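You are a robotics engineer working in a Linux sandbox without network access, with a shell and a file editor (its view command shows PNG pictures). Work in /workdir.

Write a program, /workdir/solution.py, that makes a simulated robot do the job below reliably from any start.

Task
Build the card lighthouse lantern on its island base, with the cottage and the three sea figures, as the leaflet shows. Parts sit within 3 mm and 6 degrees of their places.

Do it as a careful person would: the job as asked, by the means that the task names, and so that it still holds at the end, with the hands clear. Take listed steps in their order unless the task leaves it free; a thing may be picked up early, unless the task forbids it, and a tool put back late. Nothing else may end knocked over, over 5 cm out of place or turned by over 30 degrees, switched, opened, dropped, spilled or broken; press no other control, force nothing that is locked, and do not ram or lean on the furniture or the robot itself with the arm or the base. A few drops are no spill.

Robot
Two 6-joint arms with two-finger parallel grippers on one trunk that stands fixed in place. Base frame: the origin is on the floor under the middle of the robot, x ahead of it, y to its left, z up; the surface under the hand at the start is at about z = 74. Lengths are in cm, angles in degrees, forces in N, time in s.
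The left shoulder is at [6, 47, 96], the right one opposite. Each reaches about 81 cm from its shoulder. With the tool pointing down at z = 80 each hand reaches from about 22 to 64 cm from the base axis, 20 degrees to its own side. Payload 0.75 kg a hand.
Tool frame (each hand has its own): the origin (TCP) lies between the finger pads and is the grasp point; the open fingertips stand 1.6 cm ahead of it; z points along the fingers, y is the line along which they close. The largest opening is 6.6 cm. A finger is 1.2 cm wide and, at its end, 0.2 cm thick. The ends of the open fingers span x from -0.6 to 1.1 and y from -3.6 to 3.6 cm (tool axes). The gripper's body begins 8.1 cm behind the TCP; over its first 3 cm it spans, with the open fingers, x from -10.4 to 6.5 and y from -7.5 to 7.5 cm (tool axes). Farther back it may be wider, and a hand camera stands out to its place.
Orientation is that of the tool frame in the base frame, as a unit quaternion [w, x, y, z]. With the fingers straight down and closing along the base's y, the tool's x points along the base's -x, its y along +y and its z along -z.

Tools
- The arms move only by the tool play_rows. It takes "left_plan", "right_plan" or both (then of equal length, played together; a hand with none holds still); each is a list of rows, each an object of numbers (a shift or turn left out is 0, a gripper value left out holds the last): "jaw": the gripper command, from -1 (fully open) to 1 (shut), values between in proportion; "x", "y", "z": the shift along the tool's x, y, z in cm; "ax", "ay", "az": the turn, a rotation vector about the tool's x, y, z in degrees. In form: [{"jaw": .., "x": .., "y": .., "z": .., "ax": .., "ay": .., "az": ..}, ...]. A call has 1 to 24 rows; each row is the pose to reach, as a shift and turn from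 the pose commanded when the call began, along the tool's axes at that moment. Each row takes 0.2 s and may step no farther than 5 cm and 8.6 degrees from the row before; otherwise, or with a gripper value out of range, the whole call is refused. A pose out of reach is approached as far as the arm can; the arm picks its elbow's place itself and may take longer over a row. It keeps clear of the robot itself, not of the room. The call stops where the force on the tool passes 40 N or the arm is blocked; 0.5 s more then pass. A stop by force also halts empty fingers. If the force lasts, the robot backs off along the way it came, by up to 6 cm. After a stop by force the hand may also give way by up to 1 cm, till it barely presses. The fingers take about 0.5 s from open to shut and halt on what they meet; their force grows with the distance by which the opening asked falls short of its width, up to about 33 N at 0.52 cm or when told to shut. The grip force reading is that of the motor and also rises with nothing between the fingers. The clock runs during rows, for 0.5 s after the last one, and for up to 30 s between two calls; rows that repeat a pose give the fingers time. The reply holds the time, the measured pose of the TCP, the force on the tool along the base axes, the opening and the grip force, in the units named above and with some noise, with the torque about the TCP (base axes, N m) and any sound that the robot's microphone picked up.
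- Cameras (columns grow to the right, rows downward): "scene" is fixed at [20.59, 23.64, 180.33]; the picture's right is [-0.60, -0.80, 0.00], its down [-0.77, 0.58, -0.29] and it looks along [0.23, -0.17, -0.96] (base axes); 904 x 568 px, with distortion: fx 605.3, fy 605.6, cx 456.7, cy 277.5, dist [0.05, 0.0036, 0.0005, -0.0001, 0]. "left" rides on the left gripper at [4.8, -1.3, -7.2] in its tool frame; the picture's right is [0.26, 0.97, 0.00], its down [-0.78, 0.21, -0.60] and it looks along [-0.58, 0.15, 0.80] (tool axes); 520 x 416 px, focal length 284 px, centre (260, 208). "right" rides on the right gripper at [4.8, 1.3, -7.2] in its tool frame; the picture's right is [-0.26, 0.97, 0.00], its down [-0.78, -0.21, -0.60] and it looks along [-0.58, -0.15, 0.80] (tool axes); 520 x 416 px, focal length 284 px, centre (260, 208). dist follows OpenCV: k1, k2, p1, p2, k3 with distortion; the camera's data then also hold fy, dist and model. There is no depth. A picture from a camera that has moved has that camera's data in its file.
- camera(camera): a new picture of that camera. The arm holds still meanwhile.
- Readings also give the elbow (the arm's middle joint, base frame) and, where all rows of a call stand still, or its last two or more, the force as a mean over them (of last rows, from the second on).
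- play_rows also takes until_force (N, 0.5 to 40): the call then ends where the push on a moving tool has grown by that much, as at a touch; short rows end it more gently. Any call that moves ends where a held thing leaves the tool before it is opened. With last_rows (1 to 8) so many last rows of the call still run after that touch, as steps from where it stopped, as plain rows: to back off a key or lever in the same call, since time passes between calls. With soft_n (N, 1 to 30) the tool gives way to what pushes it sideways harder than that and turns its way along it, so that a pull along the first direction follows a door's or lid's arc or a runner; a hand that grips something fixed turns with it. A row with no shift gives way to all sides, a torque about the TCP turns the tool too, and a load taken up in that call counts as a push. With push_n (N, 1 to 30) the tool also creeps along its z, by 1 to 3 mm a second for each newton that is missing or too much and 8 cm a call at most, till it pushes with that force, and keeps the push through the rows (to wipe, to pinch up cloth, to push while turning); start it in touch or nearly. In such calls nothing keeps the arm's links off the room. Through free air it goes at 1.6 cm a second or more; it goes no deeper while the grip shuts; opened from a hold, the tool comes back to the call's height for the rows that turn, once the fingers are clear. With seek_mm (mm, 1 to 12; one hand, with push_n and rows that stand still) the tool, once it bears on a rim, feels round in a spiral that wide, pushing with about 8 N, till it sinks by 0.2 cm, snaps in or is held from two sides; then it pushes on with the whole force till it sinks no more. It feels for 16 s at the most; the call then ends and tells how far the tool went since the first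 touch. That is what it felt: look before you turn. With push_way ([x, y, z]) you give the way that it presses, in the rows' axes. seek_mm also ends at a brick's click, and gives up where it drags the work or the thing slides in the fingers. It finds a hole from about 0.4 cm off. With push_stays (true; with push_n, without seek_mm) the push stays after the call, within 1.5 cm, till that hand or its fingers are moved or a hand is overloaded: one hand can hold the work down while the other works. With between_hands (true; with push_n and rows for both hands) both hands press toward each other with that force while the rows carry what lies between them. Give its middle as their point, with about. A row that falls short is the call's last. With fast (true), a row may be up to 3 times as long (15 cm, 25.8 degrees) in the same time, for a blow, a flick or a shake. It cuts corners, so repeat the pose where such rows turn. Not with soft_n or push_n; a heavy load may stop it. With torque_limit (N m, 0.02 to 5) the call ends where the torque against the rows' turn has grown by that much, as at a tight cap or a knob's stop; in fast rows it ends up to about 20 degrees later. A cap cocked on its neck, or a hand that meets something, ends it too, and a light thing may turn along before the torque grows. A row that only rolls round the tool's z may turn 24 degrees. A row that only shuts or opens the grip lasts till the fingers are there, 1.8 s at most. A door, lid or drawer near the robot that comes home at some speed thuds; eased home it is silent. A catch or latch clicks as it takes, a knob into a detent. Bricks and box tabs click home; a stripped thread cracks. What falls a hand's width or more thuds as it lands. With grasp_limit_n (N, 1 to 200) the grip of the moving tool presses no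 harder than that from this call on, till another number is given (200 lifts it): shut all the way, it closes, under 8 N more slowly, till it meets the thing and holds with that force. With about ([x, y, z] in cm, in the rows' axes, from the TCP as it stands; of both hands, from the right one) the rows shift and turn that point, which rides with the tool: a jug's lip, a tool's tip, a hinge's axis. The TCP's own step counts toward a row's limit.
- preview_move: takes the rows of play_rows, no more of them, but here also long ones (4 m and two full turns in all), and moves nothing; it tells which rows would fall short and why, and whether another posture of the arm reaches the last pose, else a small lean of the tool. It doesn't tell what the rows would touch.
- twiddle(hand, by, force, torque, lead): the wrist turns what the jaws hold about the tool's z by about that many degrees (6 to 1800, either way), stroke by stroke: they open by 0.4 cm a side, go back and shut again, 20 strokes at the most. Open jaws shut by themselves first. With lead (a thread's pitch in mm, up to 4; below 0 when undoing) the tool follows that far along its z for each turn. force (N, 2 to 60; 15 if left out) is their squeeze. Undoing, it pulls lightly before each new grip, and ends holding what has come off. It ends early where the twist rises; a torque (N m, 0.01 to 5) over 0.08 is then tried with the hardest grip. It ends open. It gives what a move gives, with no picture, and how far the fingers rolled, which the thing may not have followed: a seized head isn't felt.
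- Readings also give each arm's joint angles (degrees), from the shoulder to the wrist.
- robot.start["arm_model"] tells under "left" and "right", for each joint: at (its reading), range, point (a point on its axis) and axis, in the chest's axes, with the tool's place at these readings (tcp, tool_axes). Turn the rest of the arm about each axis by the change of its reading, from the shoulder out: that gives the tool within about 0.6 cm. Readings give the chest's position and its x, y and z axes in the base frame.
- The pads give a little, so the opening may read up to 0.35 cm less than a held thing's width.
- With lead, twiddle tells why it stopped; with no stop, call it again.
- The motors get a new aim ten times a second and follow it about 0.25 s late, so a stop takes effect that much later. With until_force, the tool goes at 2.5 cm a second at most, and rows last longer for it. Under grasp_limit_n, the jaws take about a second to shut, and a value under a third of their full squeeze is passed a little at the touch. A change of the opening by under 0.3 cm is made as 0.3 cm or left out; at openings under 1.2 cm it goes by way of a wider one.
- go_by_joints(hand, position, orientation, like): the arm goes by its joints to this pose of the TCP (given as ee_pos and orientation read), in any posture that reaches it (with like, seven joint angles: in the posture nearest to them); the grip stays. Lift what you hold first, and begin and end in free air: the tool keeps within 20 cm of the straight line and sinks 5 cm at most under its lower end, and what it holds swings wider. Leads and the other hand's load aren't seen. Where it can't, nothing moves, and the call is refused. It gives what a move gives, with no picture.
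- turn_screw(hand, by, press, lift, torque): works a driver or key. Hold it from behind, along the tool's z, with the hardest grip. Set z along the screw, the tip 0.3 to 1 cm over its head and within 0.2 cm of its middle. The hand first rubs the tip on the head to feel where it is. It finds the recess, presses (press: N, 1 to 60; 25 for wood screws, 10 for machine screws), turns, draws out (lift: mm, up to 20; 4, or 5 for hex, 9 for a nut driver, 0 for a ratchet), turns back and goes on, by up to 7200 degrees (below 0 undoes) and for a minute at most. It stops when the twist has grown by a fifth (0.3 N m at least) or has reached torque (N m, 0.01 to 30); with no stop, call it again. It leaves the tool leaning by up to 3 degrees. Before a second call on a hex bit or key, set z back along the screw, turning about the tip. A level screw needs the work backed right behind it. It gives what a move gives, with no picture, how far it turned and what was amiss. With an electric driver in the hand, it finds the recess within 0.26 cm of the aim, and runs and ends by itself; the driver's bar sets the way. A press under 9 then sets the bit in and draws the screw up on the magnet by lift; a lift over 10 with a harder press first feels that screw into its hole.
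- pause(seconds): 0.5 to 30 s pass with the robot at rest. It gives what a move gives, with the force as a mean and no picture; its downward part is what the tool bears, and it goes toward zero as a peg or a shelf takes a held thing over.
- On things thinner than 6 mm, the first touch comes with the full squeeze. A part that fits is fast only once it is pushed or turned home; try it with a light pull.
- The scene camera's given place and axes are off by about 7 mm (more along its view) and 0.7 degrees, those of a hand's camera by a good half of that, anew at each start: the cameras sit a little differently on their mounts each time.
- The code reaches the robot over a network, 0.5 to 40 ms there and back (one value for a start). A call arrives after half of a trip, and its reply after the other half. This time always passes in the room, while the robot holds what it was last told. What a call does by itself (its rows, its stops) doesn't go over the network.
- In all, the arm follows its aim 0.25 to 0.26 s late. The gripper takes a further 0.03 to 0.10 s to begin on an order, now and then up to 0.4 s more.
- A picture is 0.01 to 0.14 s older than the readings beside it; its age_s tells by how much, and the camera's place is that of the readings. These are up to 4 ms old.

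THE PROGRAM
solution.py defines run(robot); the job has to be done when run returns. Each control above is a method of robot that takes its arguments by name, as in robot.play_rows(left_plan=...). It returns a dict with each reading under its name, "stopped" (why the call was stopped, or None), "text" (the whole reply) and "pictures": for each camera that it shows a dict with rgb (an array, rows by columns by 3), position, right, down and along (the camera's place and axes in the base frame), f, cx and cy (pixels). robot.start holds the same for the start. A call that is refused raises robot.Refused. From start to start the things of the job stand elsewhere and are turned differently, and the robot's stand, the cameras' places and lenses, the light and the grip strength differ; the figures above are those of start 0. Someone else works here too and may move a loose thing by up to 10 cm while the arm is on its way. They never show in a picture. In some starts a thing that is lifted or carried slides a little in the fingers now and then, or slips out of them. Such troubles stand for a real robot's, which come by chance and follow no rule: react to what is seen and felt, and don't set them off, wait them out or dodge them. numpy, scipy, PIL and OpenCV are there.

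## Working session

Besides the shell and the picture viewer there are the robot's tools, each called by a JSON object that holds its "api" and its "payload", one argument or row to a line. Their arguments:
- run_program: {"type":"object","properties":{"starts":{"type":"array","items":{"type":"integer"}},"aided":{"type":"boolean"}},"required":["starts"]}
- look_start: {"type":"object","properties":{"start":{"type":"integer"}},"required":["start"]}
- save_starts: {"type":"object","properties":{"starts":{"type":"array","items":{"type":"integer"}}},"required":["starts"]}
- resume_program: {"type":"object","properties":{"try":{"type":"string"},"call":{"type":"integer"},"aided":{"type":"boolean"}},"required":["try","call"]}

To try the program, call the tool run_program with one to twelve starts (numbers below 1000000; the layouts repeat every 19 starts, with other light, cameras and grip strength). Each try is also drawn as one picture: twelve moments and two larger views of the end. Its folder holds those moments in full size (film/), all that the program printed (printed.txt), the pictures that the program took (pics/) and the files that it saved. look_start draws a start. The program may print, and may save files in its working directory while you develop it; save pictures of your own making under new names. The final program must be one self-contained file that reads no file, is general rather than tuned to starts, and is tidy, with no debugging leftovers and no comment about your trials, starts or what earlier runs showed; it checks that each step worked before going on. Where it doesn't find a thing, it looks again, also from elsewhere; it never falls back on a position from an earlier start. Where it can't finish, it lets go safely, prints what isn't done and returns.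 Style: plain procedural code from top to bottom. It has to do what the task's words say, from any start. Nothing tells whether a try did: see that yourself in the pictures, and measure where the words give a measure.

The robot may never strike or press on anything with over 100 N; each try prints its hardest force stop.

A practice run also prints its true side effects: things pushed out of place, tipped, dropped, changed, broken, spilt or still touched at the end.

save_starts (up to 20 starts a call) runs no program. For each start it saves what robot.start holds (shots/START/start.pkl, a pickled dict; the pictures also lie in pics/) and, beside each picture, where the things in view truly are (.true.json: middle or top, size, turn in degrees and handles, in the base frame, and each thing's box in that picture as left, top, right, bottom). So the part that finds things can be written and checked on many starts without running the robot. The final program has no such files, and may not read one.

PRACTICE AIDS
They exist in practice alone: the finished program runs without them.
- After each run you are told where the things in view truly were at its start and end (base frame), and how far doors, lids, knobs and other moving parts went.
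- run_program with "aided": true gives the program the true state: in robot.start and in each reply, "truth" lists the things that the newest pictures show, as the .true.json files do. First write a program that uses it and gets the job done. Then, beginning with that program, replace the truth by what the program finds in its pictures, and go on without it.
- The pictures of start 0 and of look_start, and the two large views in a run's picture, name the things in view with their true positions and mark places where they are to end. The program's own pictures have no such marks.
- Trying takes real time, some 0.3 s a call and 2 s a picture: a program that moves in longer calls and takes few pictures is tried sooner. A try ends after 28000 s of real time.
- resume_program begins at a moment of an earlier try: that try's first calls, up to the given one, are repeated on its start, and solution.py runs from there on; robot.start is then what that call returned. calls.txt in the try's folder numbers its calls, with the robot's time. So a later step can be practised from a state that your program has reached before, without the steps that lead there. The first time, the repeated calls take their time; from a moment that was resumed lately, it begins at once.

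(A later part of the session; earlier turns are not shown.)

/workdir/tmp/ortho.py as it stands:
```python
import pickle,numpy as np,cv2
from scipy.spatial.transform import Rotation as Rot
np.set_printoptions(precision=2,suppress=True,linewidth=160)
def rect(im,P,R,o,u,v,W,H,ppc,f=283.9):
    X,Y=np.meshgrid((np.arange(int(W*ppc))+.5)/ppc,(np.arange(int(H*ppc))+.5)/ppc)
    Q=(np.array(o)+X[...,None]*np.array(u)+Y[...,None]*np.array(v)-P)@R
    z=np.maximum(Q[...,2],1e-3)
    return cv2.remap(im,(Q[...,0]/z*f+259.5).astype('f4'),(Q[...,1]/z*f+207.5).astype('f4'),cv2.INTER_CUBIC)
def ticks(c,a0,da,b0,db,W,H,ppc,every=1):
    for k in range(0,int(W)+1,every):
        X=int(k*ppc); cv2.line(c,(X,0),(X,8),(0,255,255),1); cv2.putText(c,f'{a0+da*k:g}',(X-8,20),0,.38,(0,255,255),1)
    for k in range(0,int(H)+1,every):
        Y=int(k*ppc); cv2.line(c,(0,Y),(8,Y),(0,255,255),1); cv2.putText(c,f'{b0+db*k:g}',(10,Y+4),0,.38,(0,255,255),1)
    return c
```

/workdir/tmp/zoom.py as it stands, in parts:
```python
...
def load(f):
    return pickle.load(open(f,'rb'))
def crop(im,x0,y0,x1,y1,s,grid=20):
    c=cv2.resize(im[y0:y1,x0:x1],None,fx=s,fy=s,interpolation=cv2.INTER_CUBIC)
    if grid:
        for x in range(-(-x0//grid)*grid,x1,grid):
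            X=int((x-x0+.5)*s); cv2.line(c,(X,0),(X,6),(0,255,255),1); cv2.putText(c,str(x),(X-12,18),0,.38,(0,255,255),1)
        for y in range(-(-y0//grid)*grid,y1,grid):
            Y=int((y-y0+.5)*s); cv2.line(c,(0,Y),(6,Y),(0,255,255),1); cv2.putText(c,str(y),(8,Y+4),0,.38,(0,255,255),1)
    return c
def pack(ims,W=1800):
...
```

View /workdir/tmp/a.png

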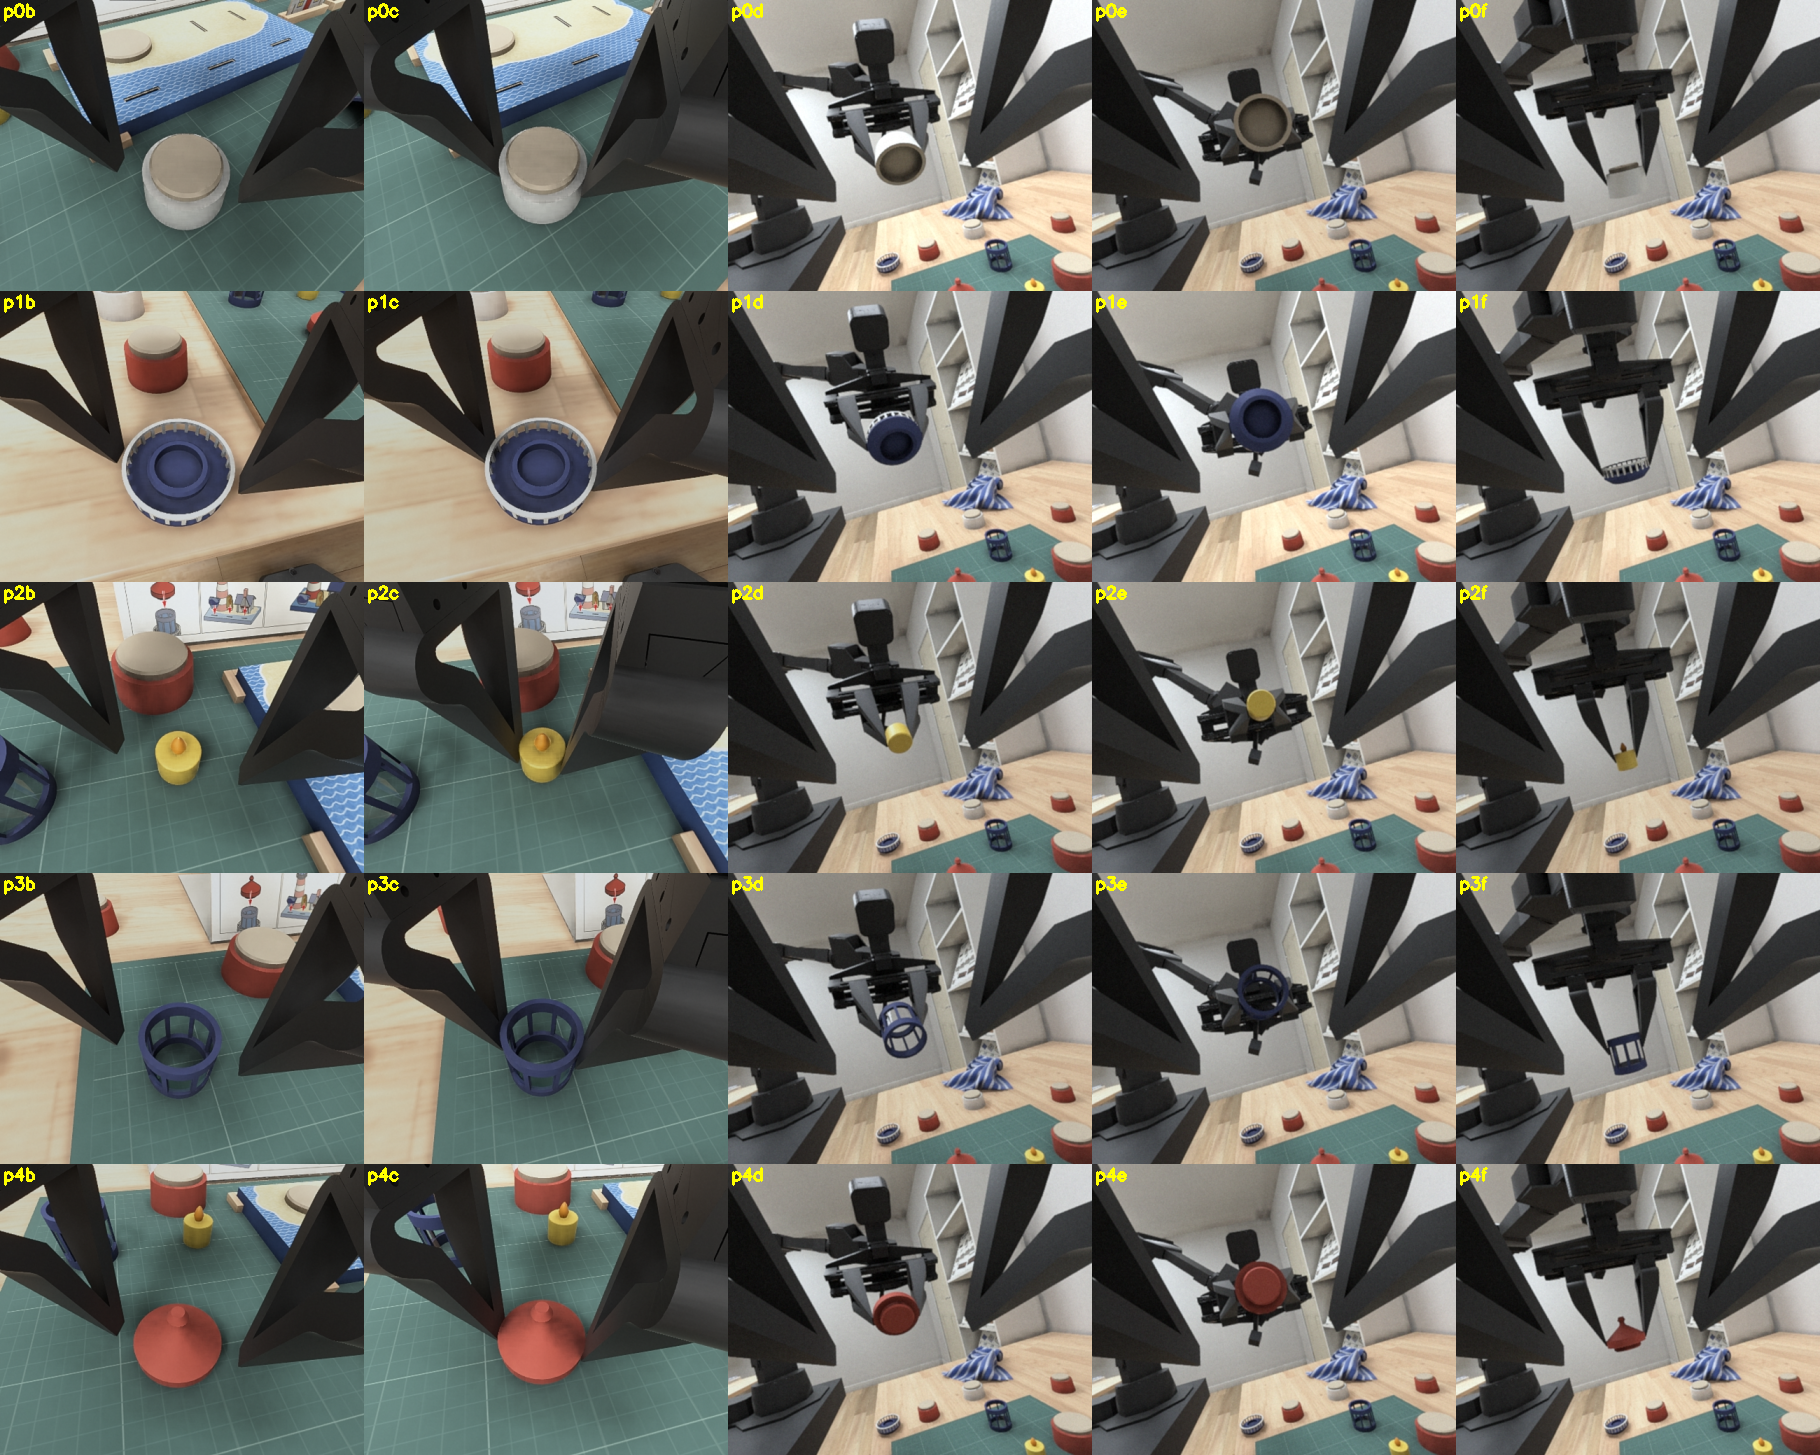

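View /workdir/tmp/b.png

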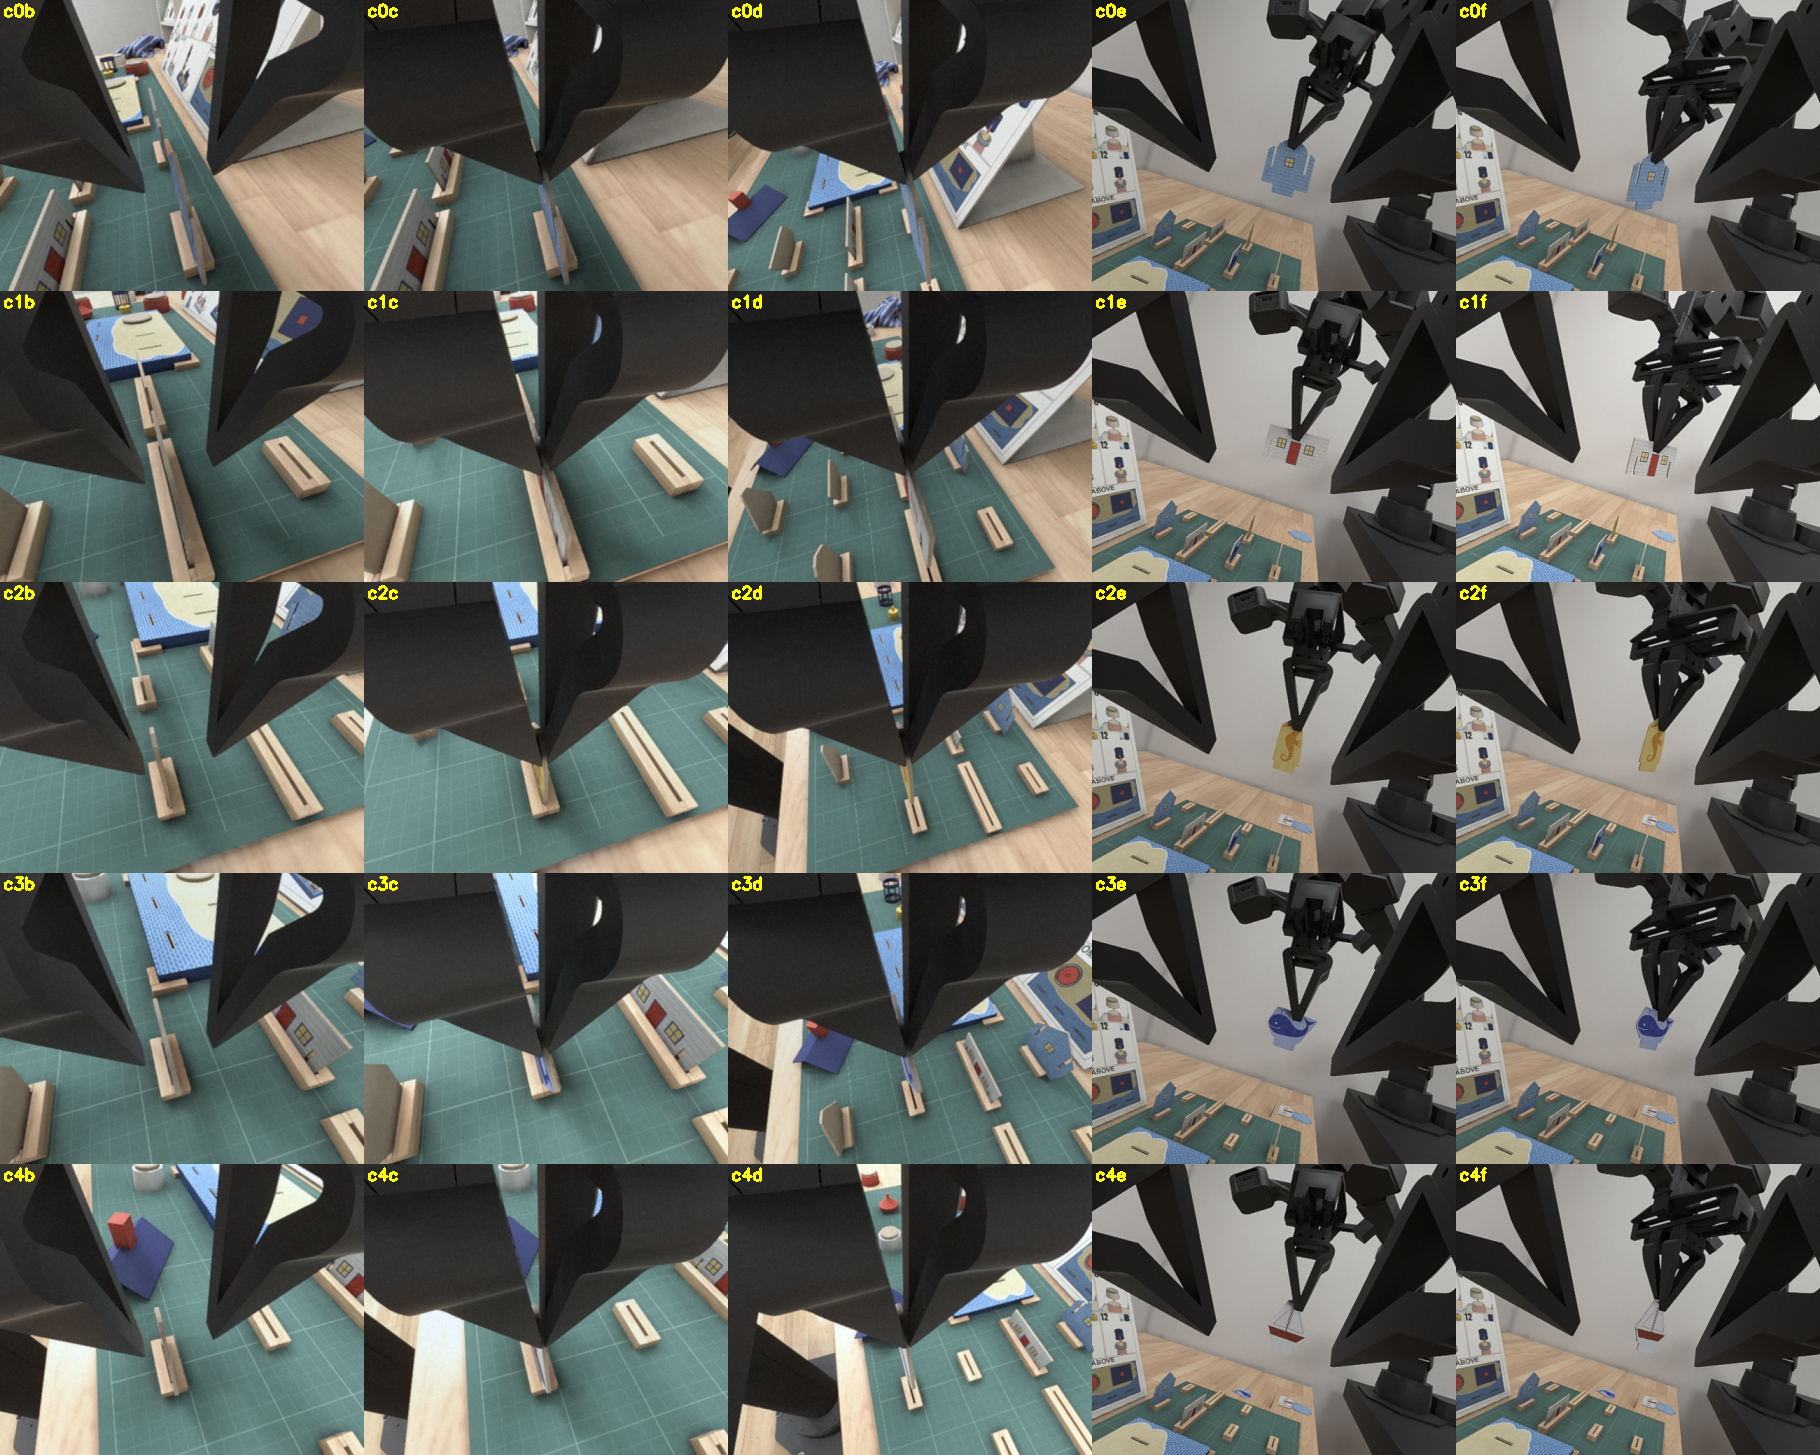

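```bash
cd /workdir
python3 - <<'E'
import sys; sys.path.insert(0,'tmp')
from ortho import *; from zoom import *
d='runs/005_start14/'
ims=[]
for n,ax in (('g-1_15',0),('g-1_-75',1),('g1_-75',1)):
    x=load(d+n+'.pkl'); p=x['pic']; r=x['r']; q=r['left_orientation']; R=Rot.from_quat([*q[1:],q[0]]).as_matrix(); T=np.array(r['left_ee_pos'])
    u=R[:,ax]; v=R[:,2]; ppc=22; W,H=26,26
    X,Y=np.meshgrid((np.arange(W*ppc)+.5)/ppc-13,(np.arange(H*ppc)+.5)/ppc-23)
    Q=T+X[...,None]*u+Y[...,None]*v
    Rc=np.array([p['right'],p['down'],p['along']]); K=np.array([[p['f'],0,p['cx']-.5],[0,p['fy'],p['cy']-.5],[0,0,1]])
    uv=cv2.projectPoints(((Q.reshape(-1,3)-p['position'])@Rc.T),np.zeros(3),np.zeros(3),K,p['dist'])[0].reshape(*X.shape,2).astype('f4')
    im=cv2.remap(p['rgb'][:,:,::-1],uv[...,0],uv[...,1],cv2.INTER_CUBIC); im=(255*(im/255.)**.55).astype('u1')
    ims.append(ticks(im,-13,1,-23,1,W,H,ppc,2)); print((p['position']-T)@R)
for a in [('c0e',230,190,330,300,4.5),('c1e',240,180,350,270,4.5),('c2e',240,190,320,285,4.5),('c3e',235,180,335,265,4.5),('c4e',235,185,315,280,4.5),('p0d',200,175,295,275,4),('p1d',190,165,290,260,4),('p4d',195,175,285,255,4),('p4f',205,205,280,275,4)]:
    ims.append(crop(up(d+a[0]+'.pkl'),*a[1:],grid=0))
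cv2.imwrite('tmp/a.png',pack(ims,1800))
E
```

```text
[  2.66  48.95 -12.86]
[ 48.92  -2.47 -12.96]
[ 48.88  -2.3  -13.04]
```

View /workdir/tmp/a.png

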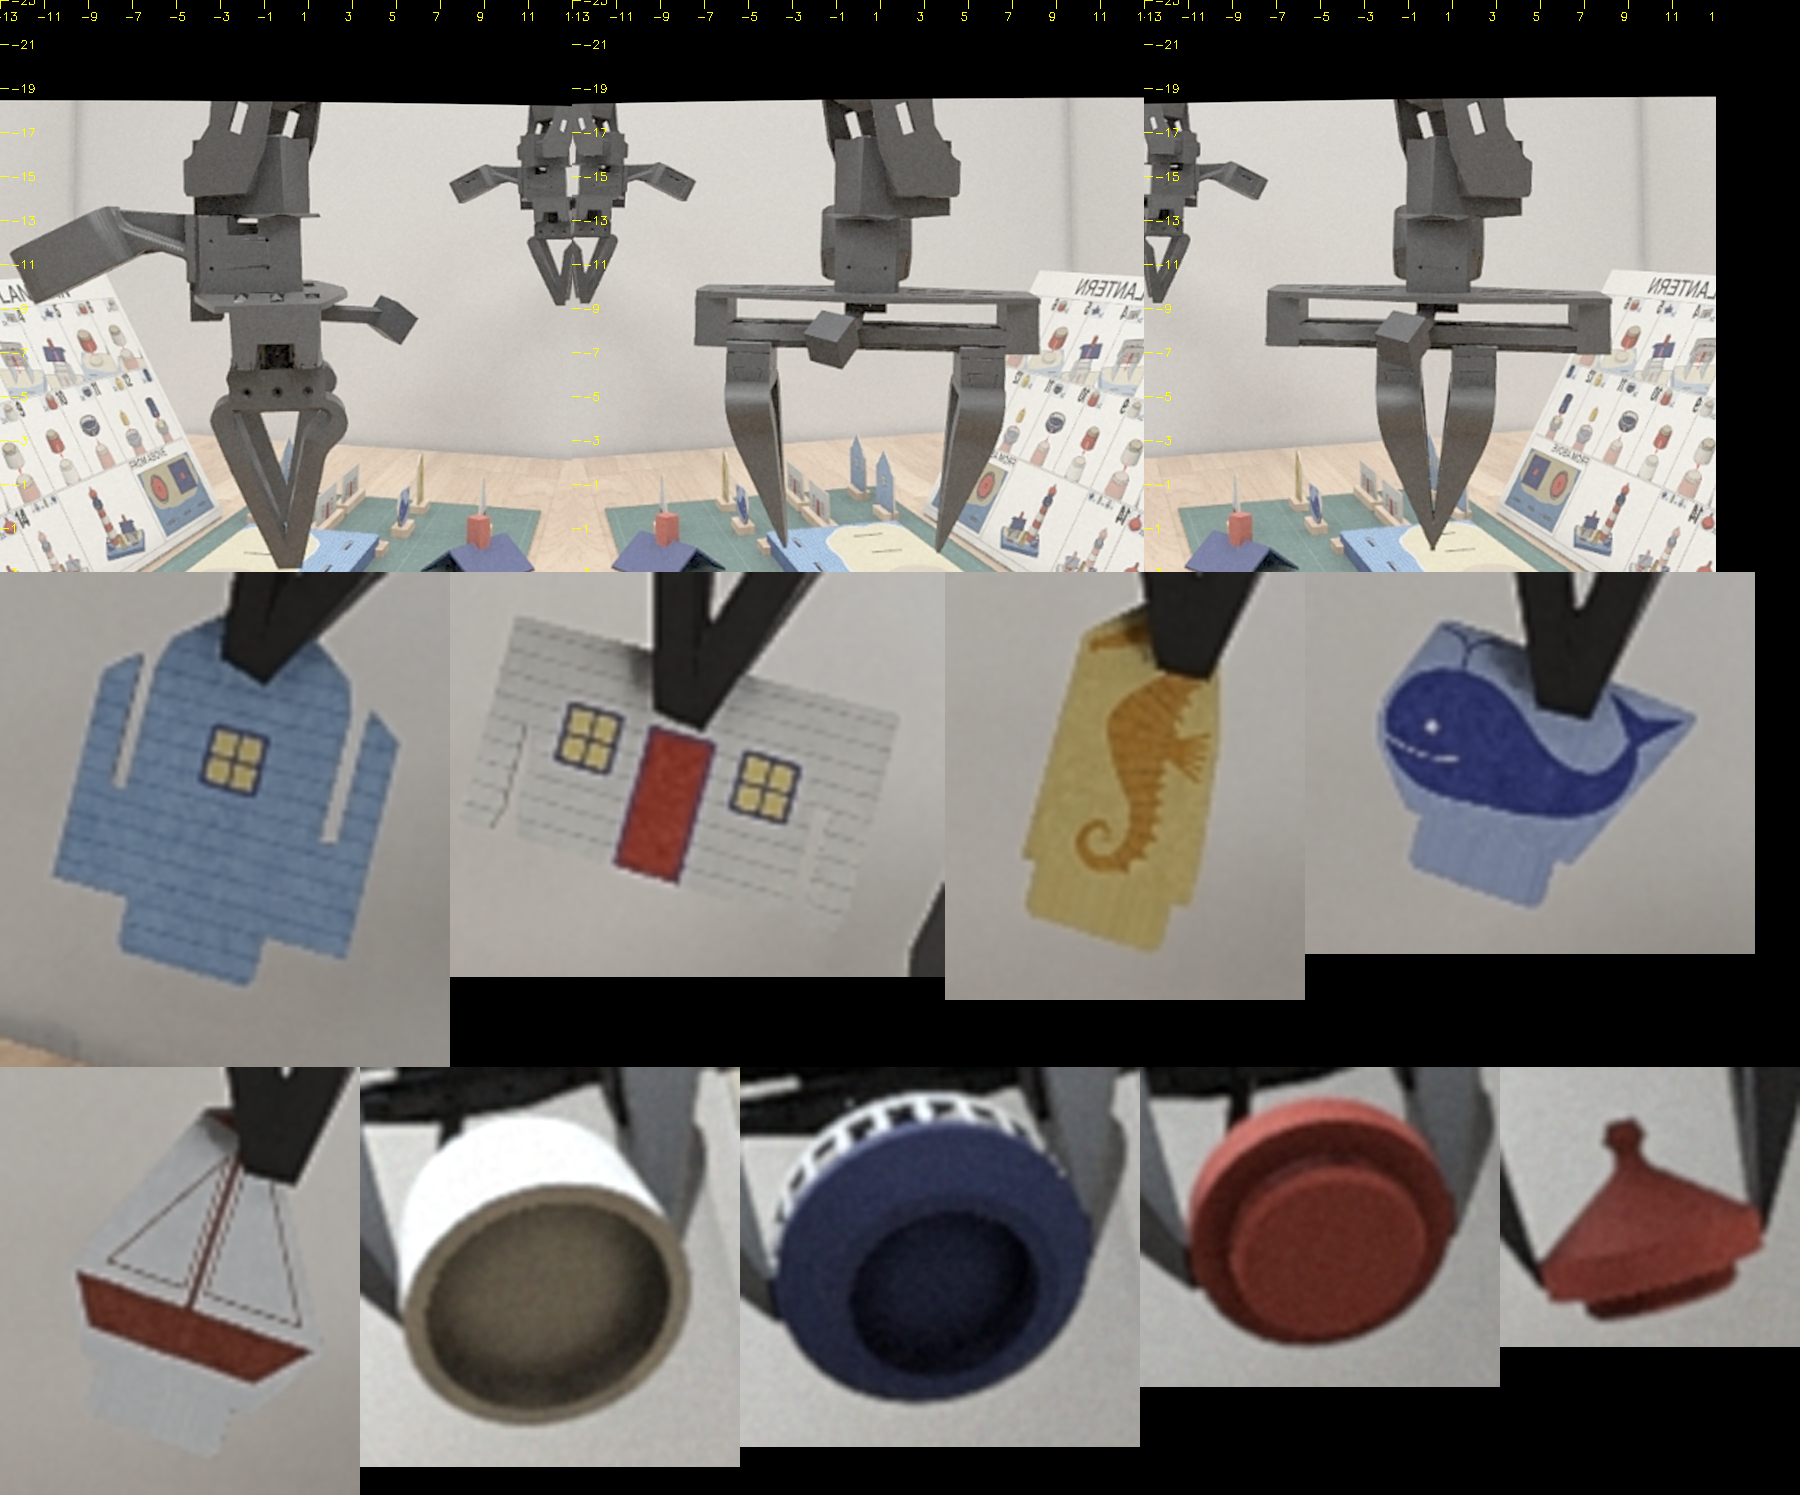

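```bash
cd /workdir
python3 - <<'E'
import sys; sys.path.insert(0,'tmp')
from ortho import *; from zoom import *
d='runs/005_start14/'
ims=[]
for k,le in enumerate((20,10,0,0,0)):
    x=load(d+f'c{k}e.pkl'); p=x['pic']; r=x['r']; q=r['right_orientation']; R=Rot.from_quat([*q[1:],q[0]]).as_matrix(); T=np.array(r['right_ee_pos'])
    Rc=np.array([p['right'],p['down'],p['along']]).T
    u=np.array([1.,0,0]); v=np.array([0,0,-1.]); 
    ims.append(ticks(rect(p['rgb'][:,:,::-1],p['position'],Rc,T-5*u-1*v,-u*-1,v,10,10,55)[:,::-1].copy(),0,1,0,1,10,10,55))
d='runs/004_start0/'; B=pickle.load(open(d+'ba.pk','rb'))
for f,x0,y0 in (('v17',37,-12),('v16',45,-20.5),('v17',45,-11.5),('v09',60.5,-11)):
    f=d+f+'.pkl'; im=load(f)['pic']['rgb'][:,:,::-1]
    ims.append(ticks(rect(im,*B[f],[x0,y0,83],[0,-1,0],[0,0,-1],10,9,42),y0,-1,83,-1,10,9,42))
cv2.imwrite('tmp/a.png',pack(ims,1700))
E
```

```text
(no output)
```

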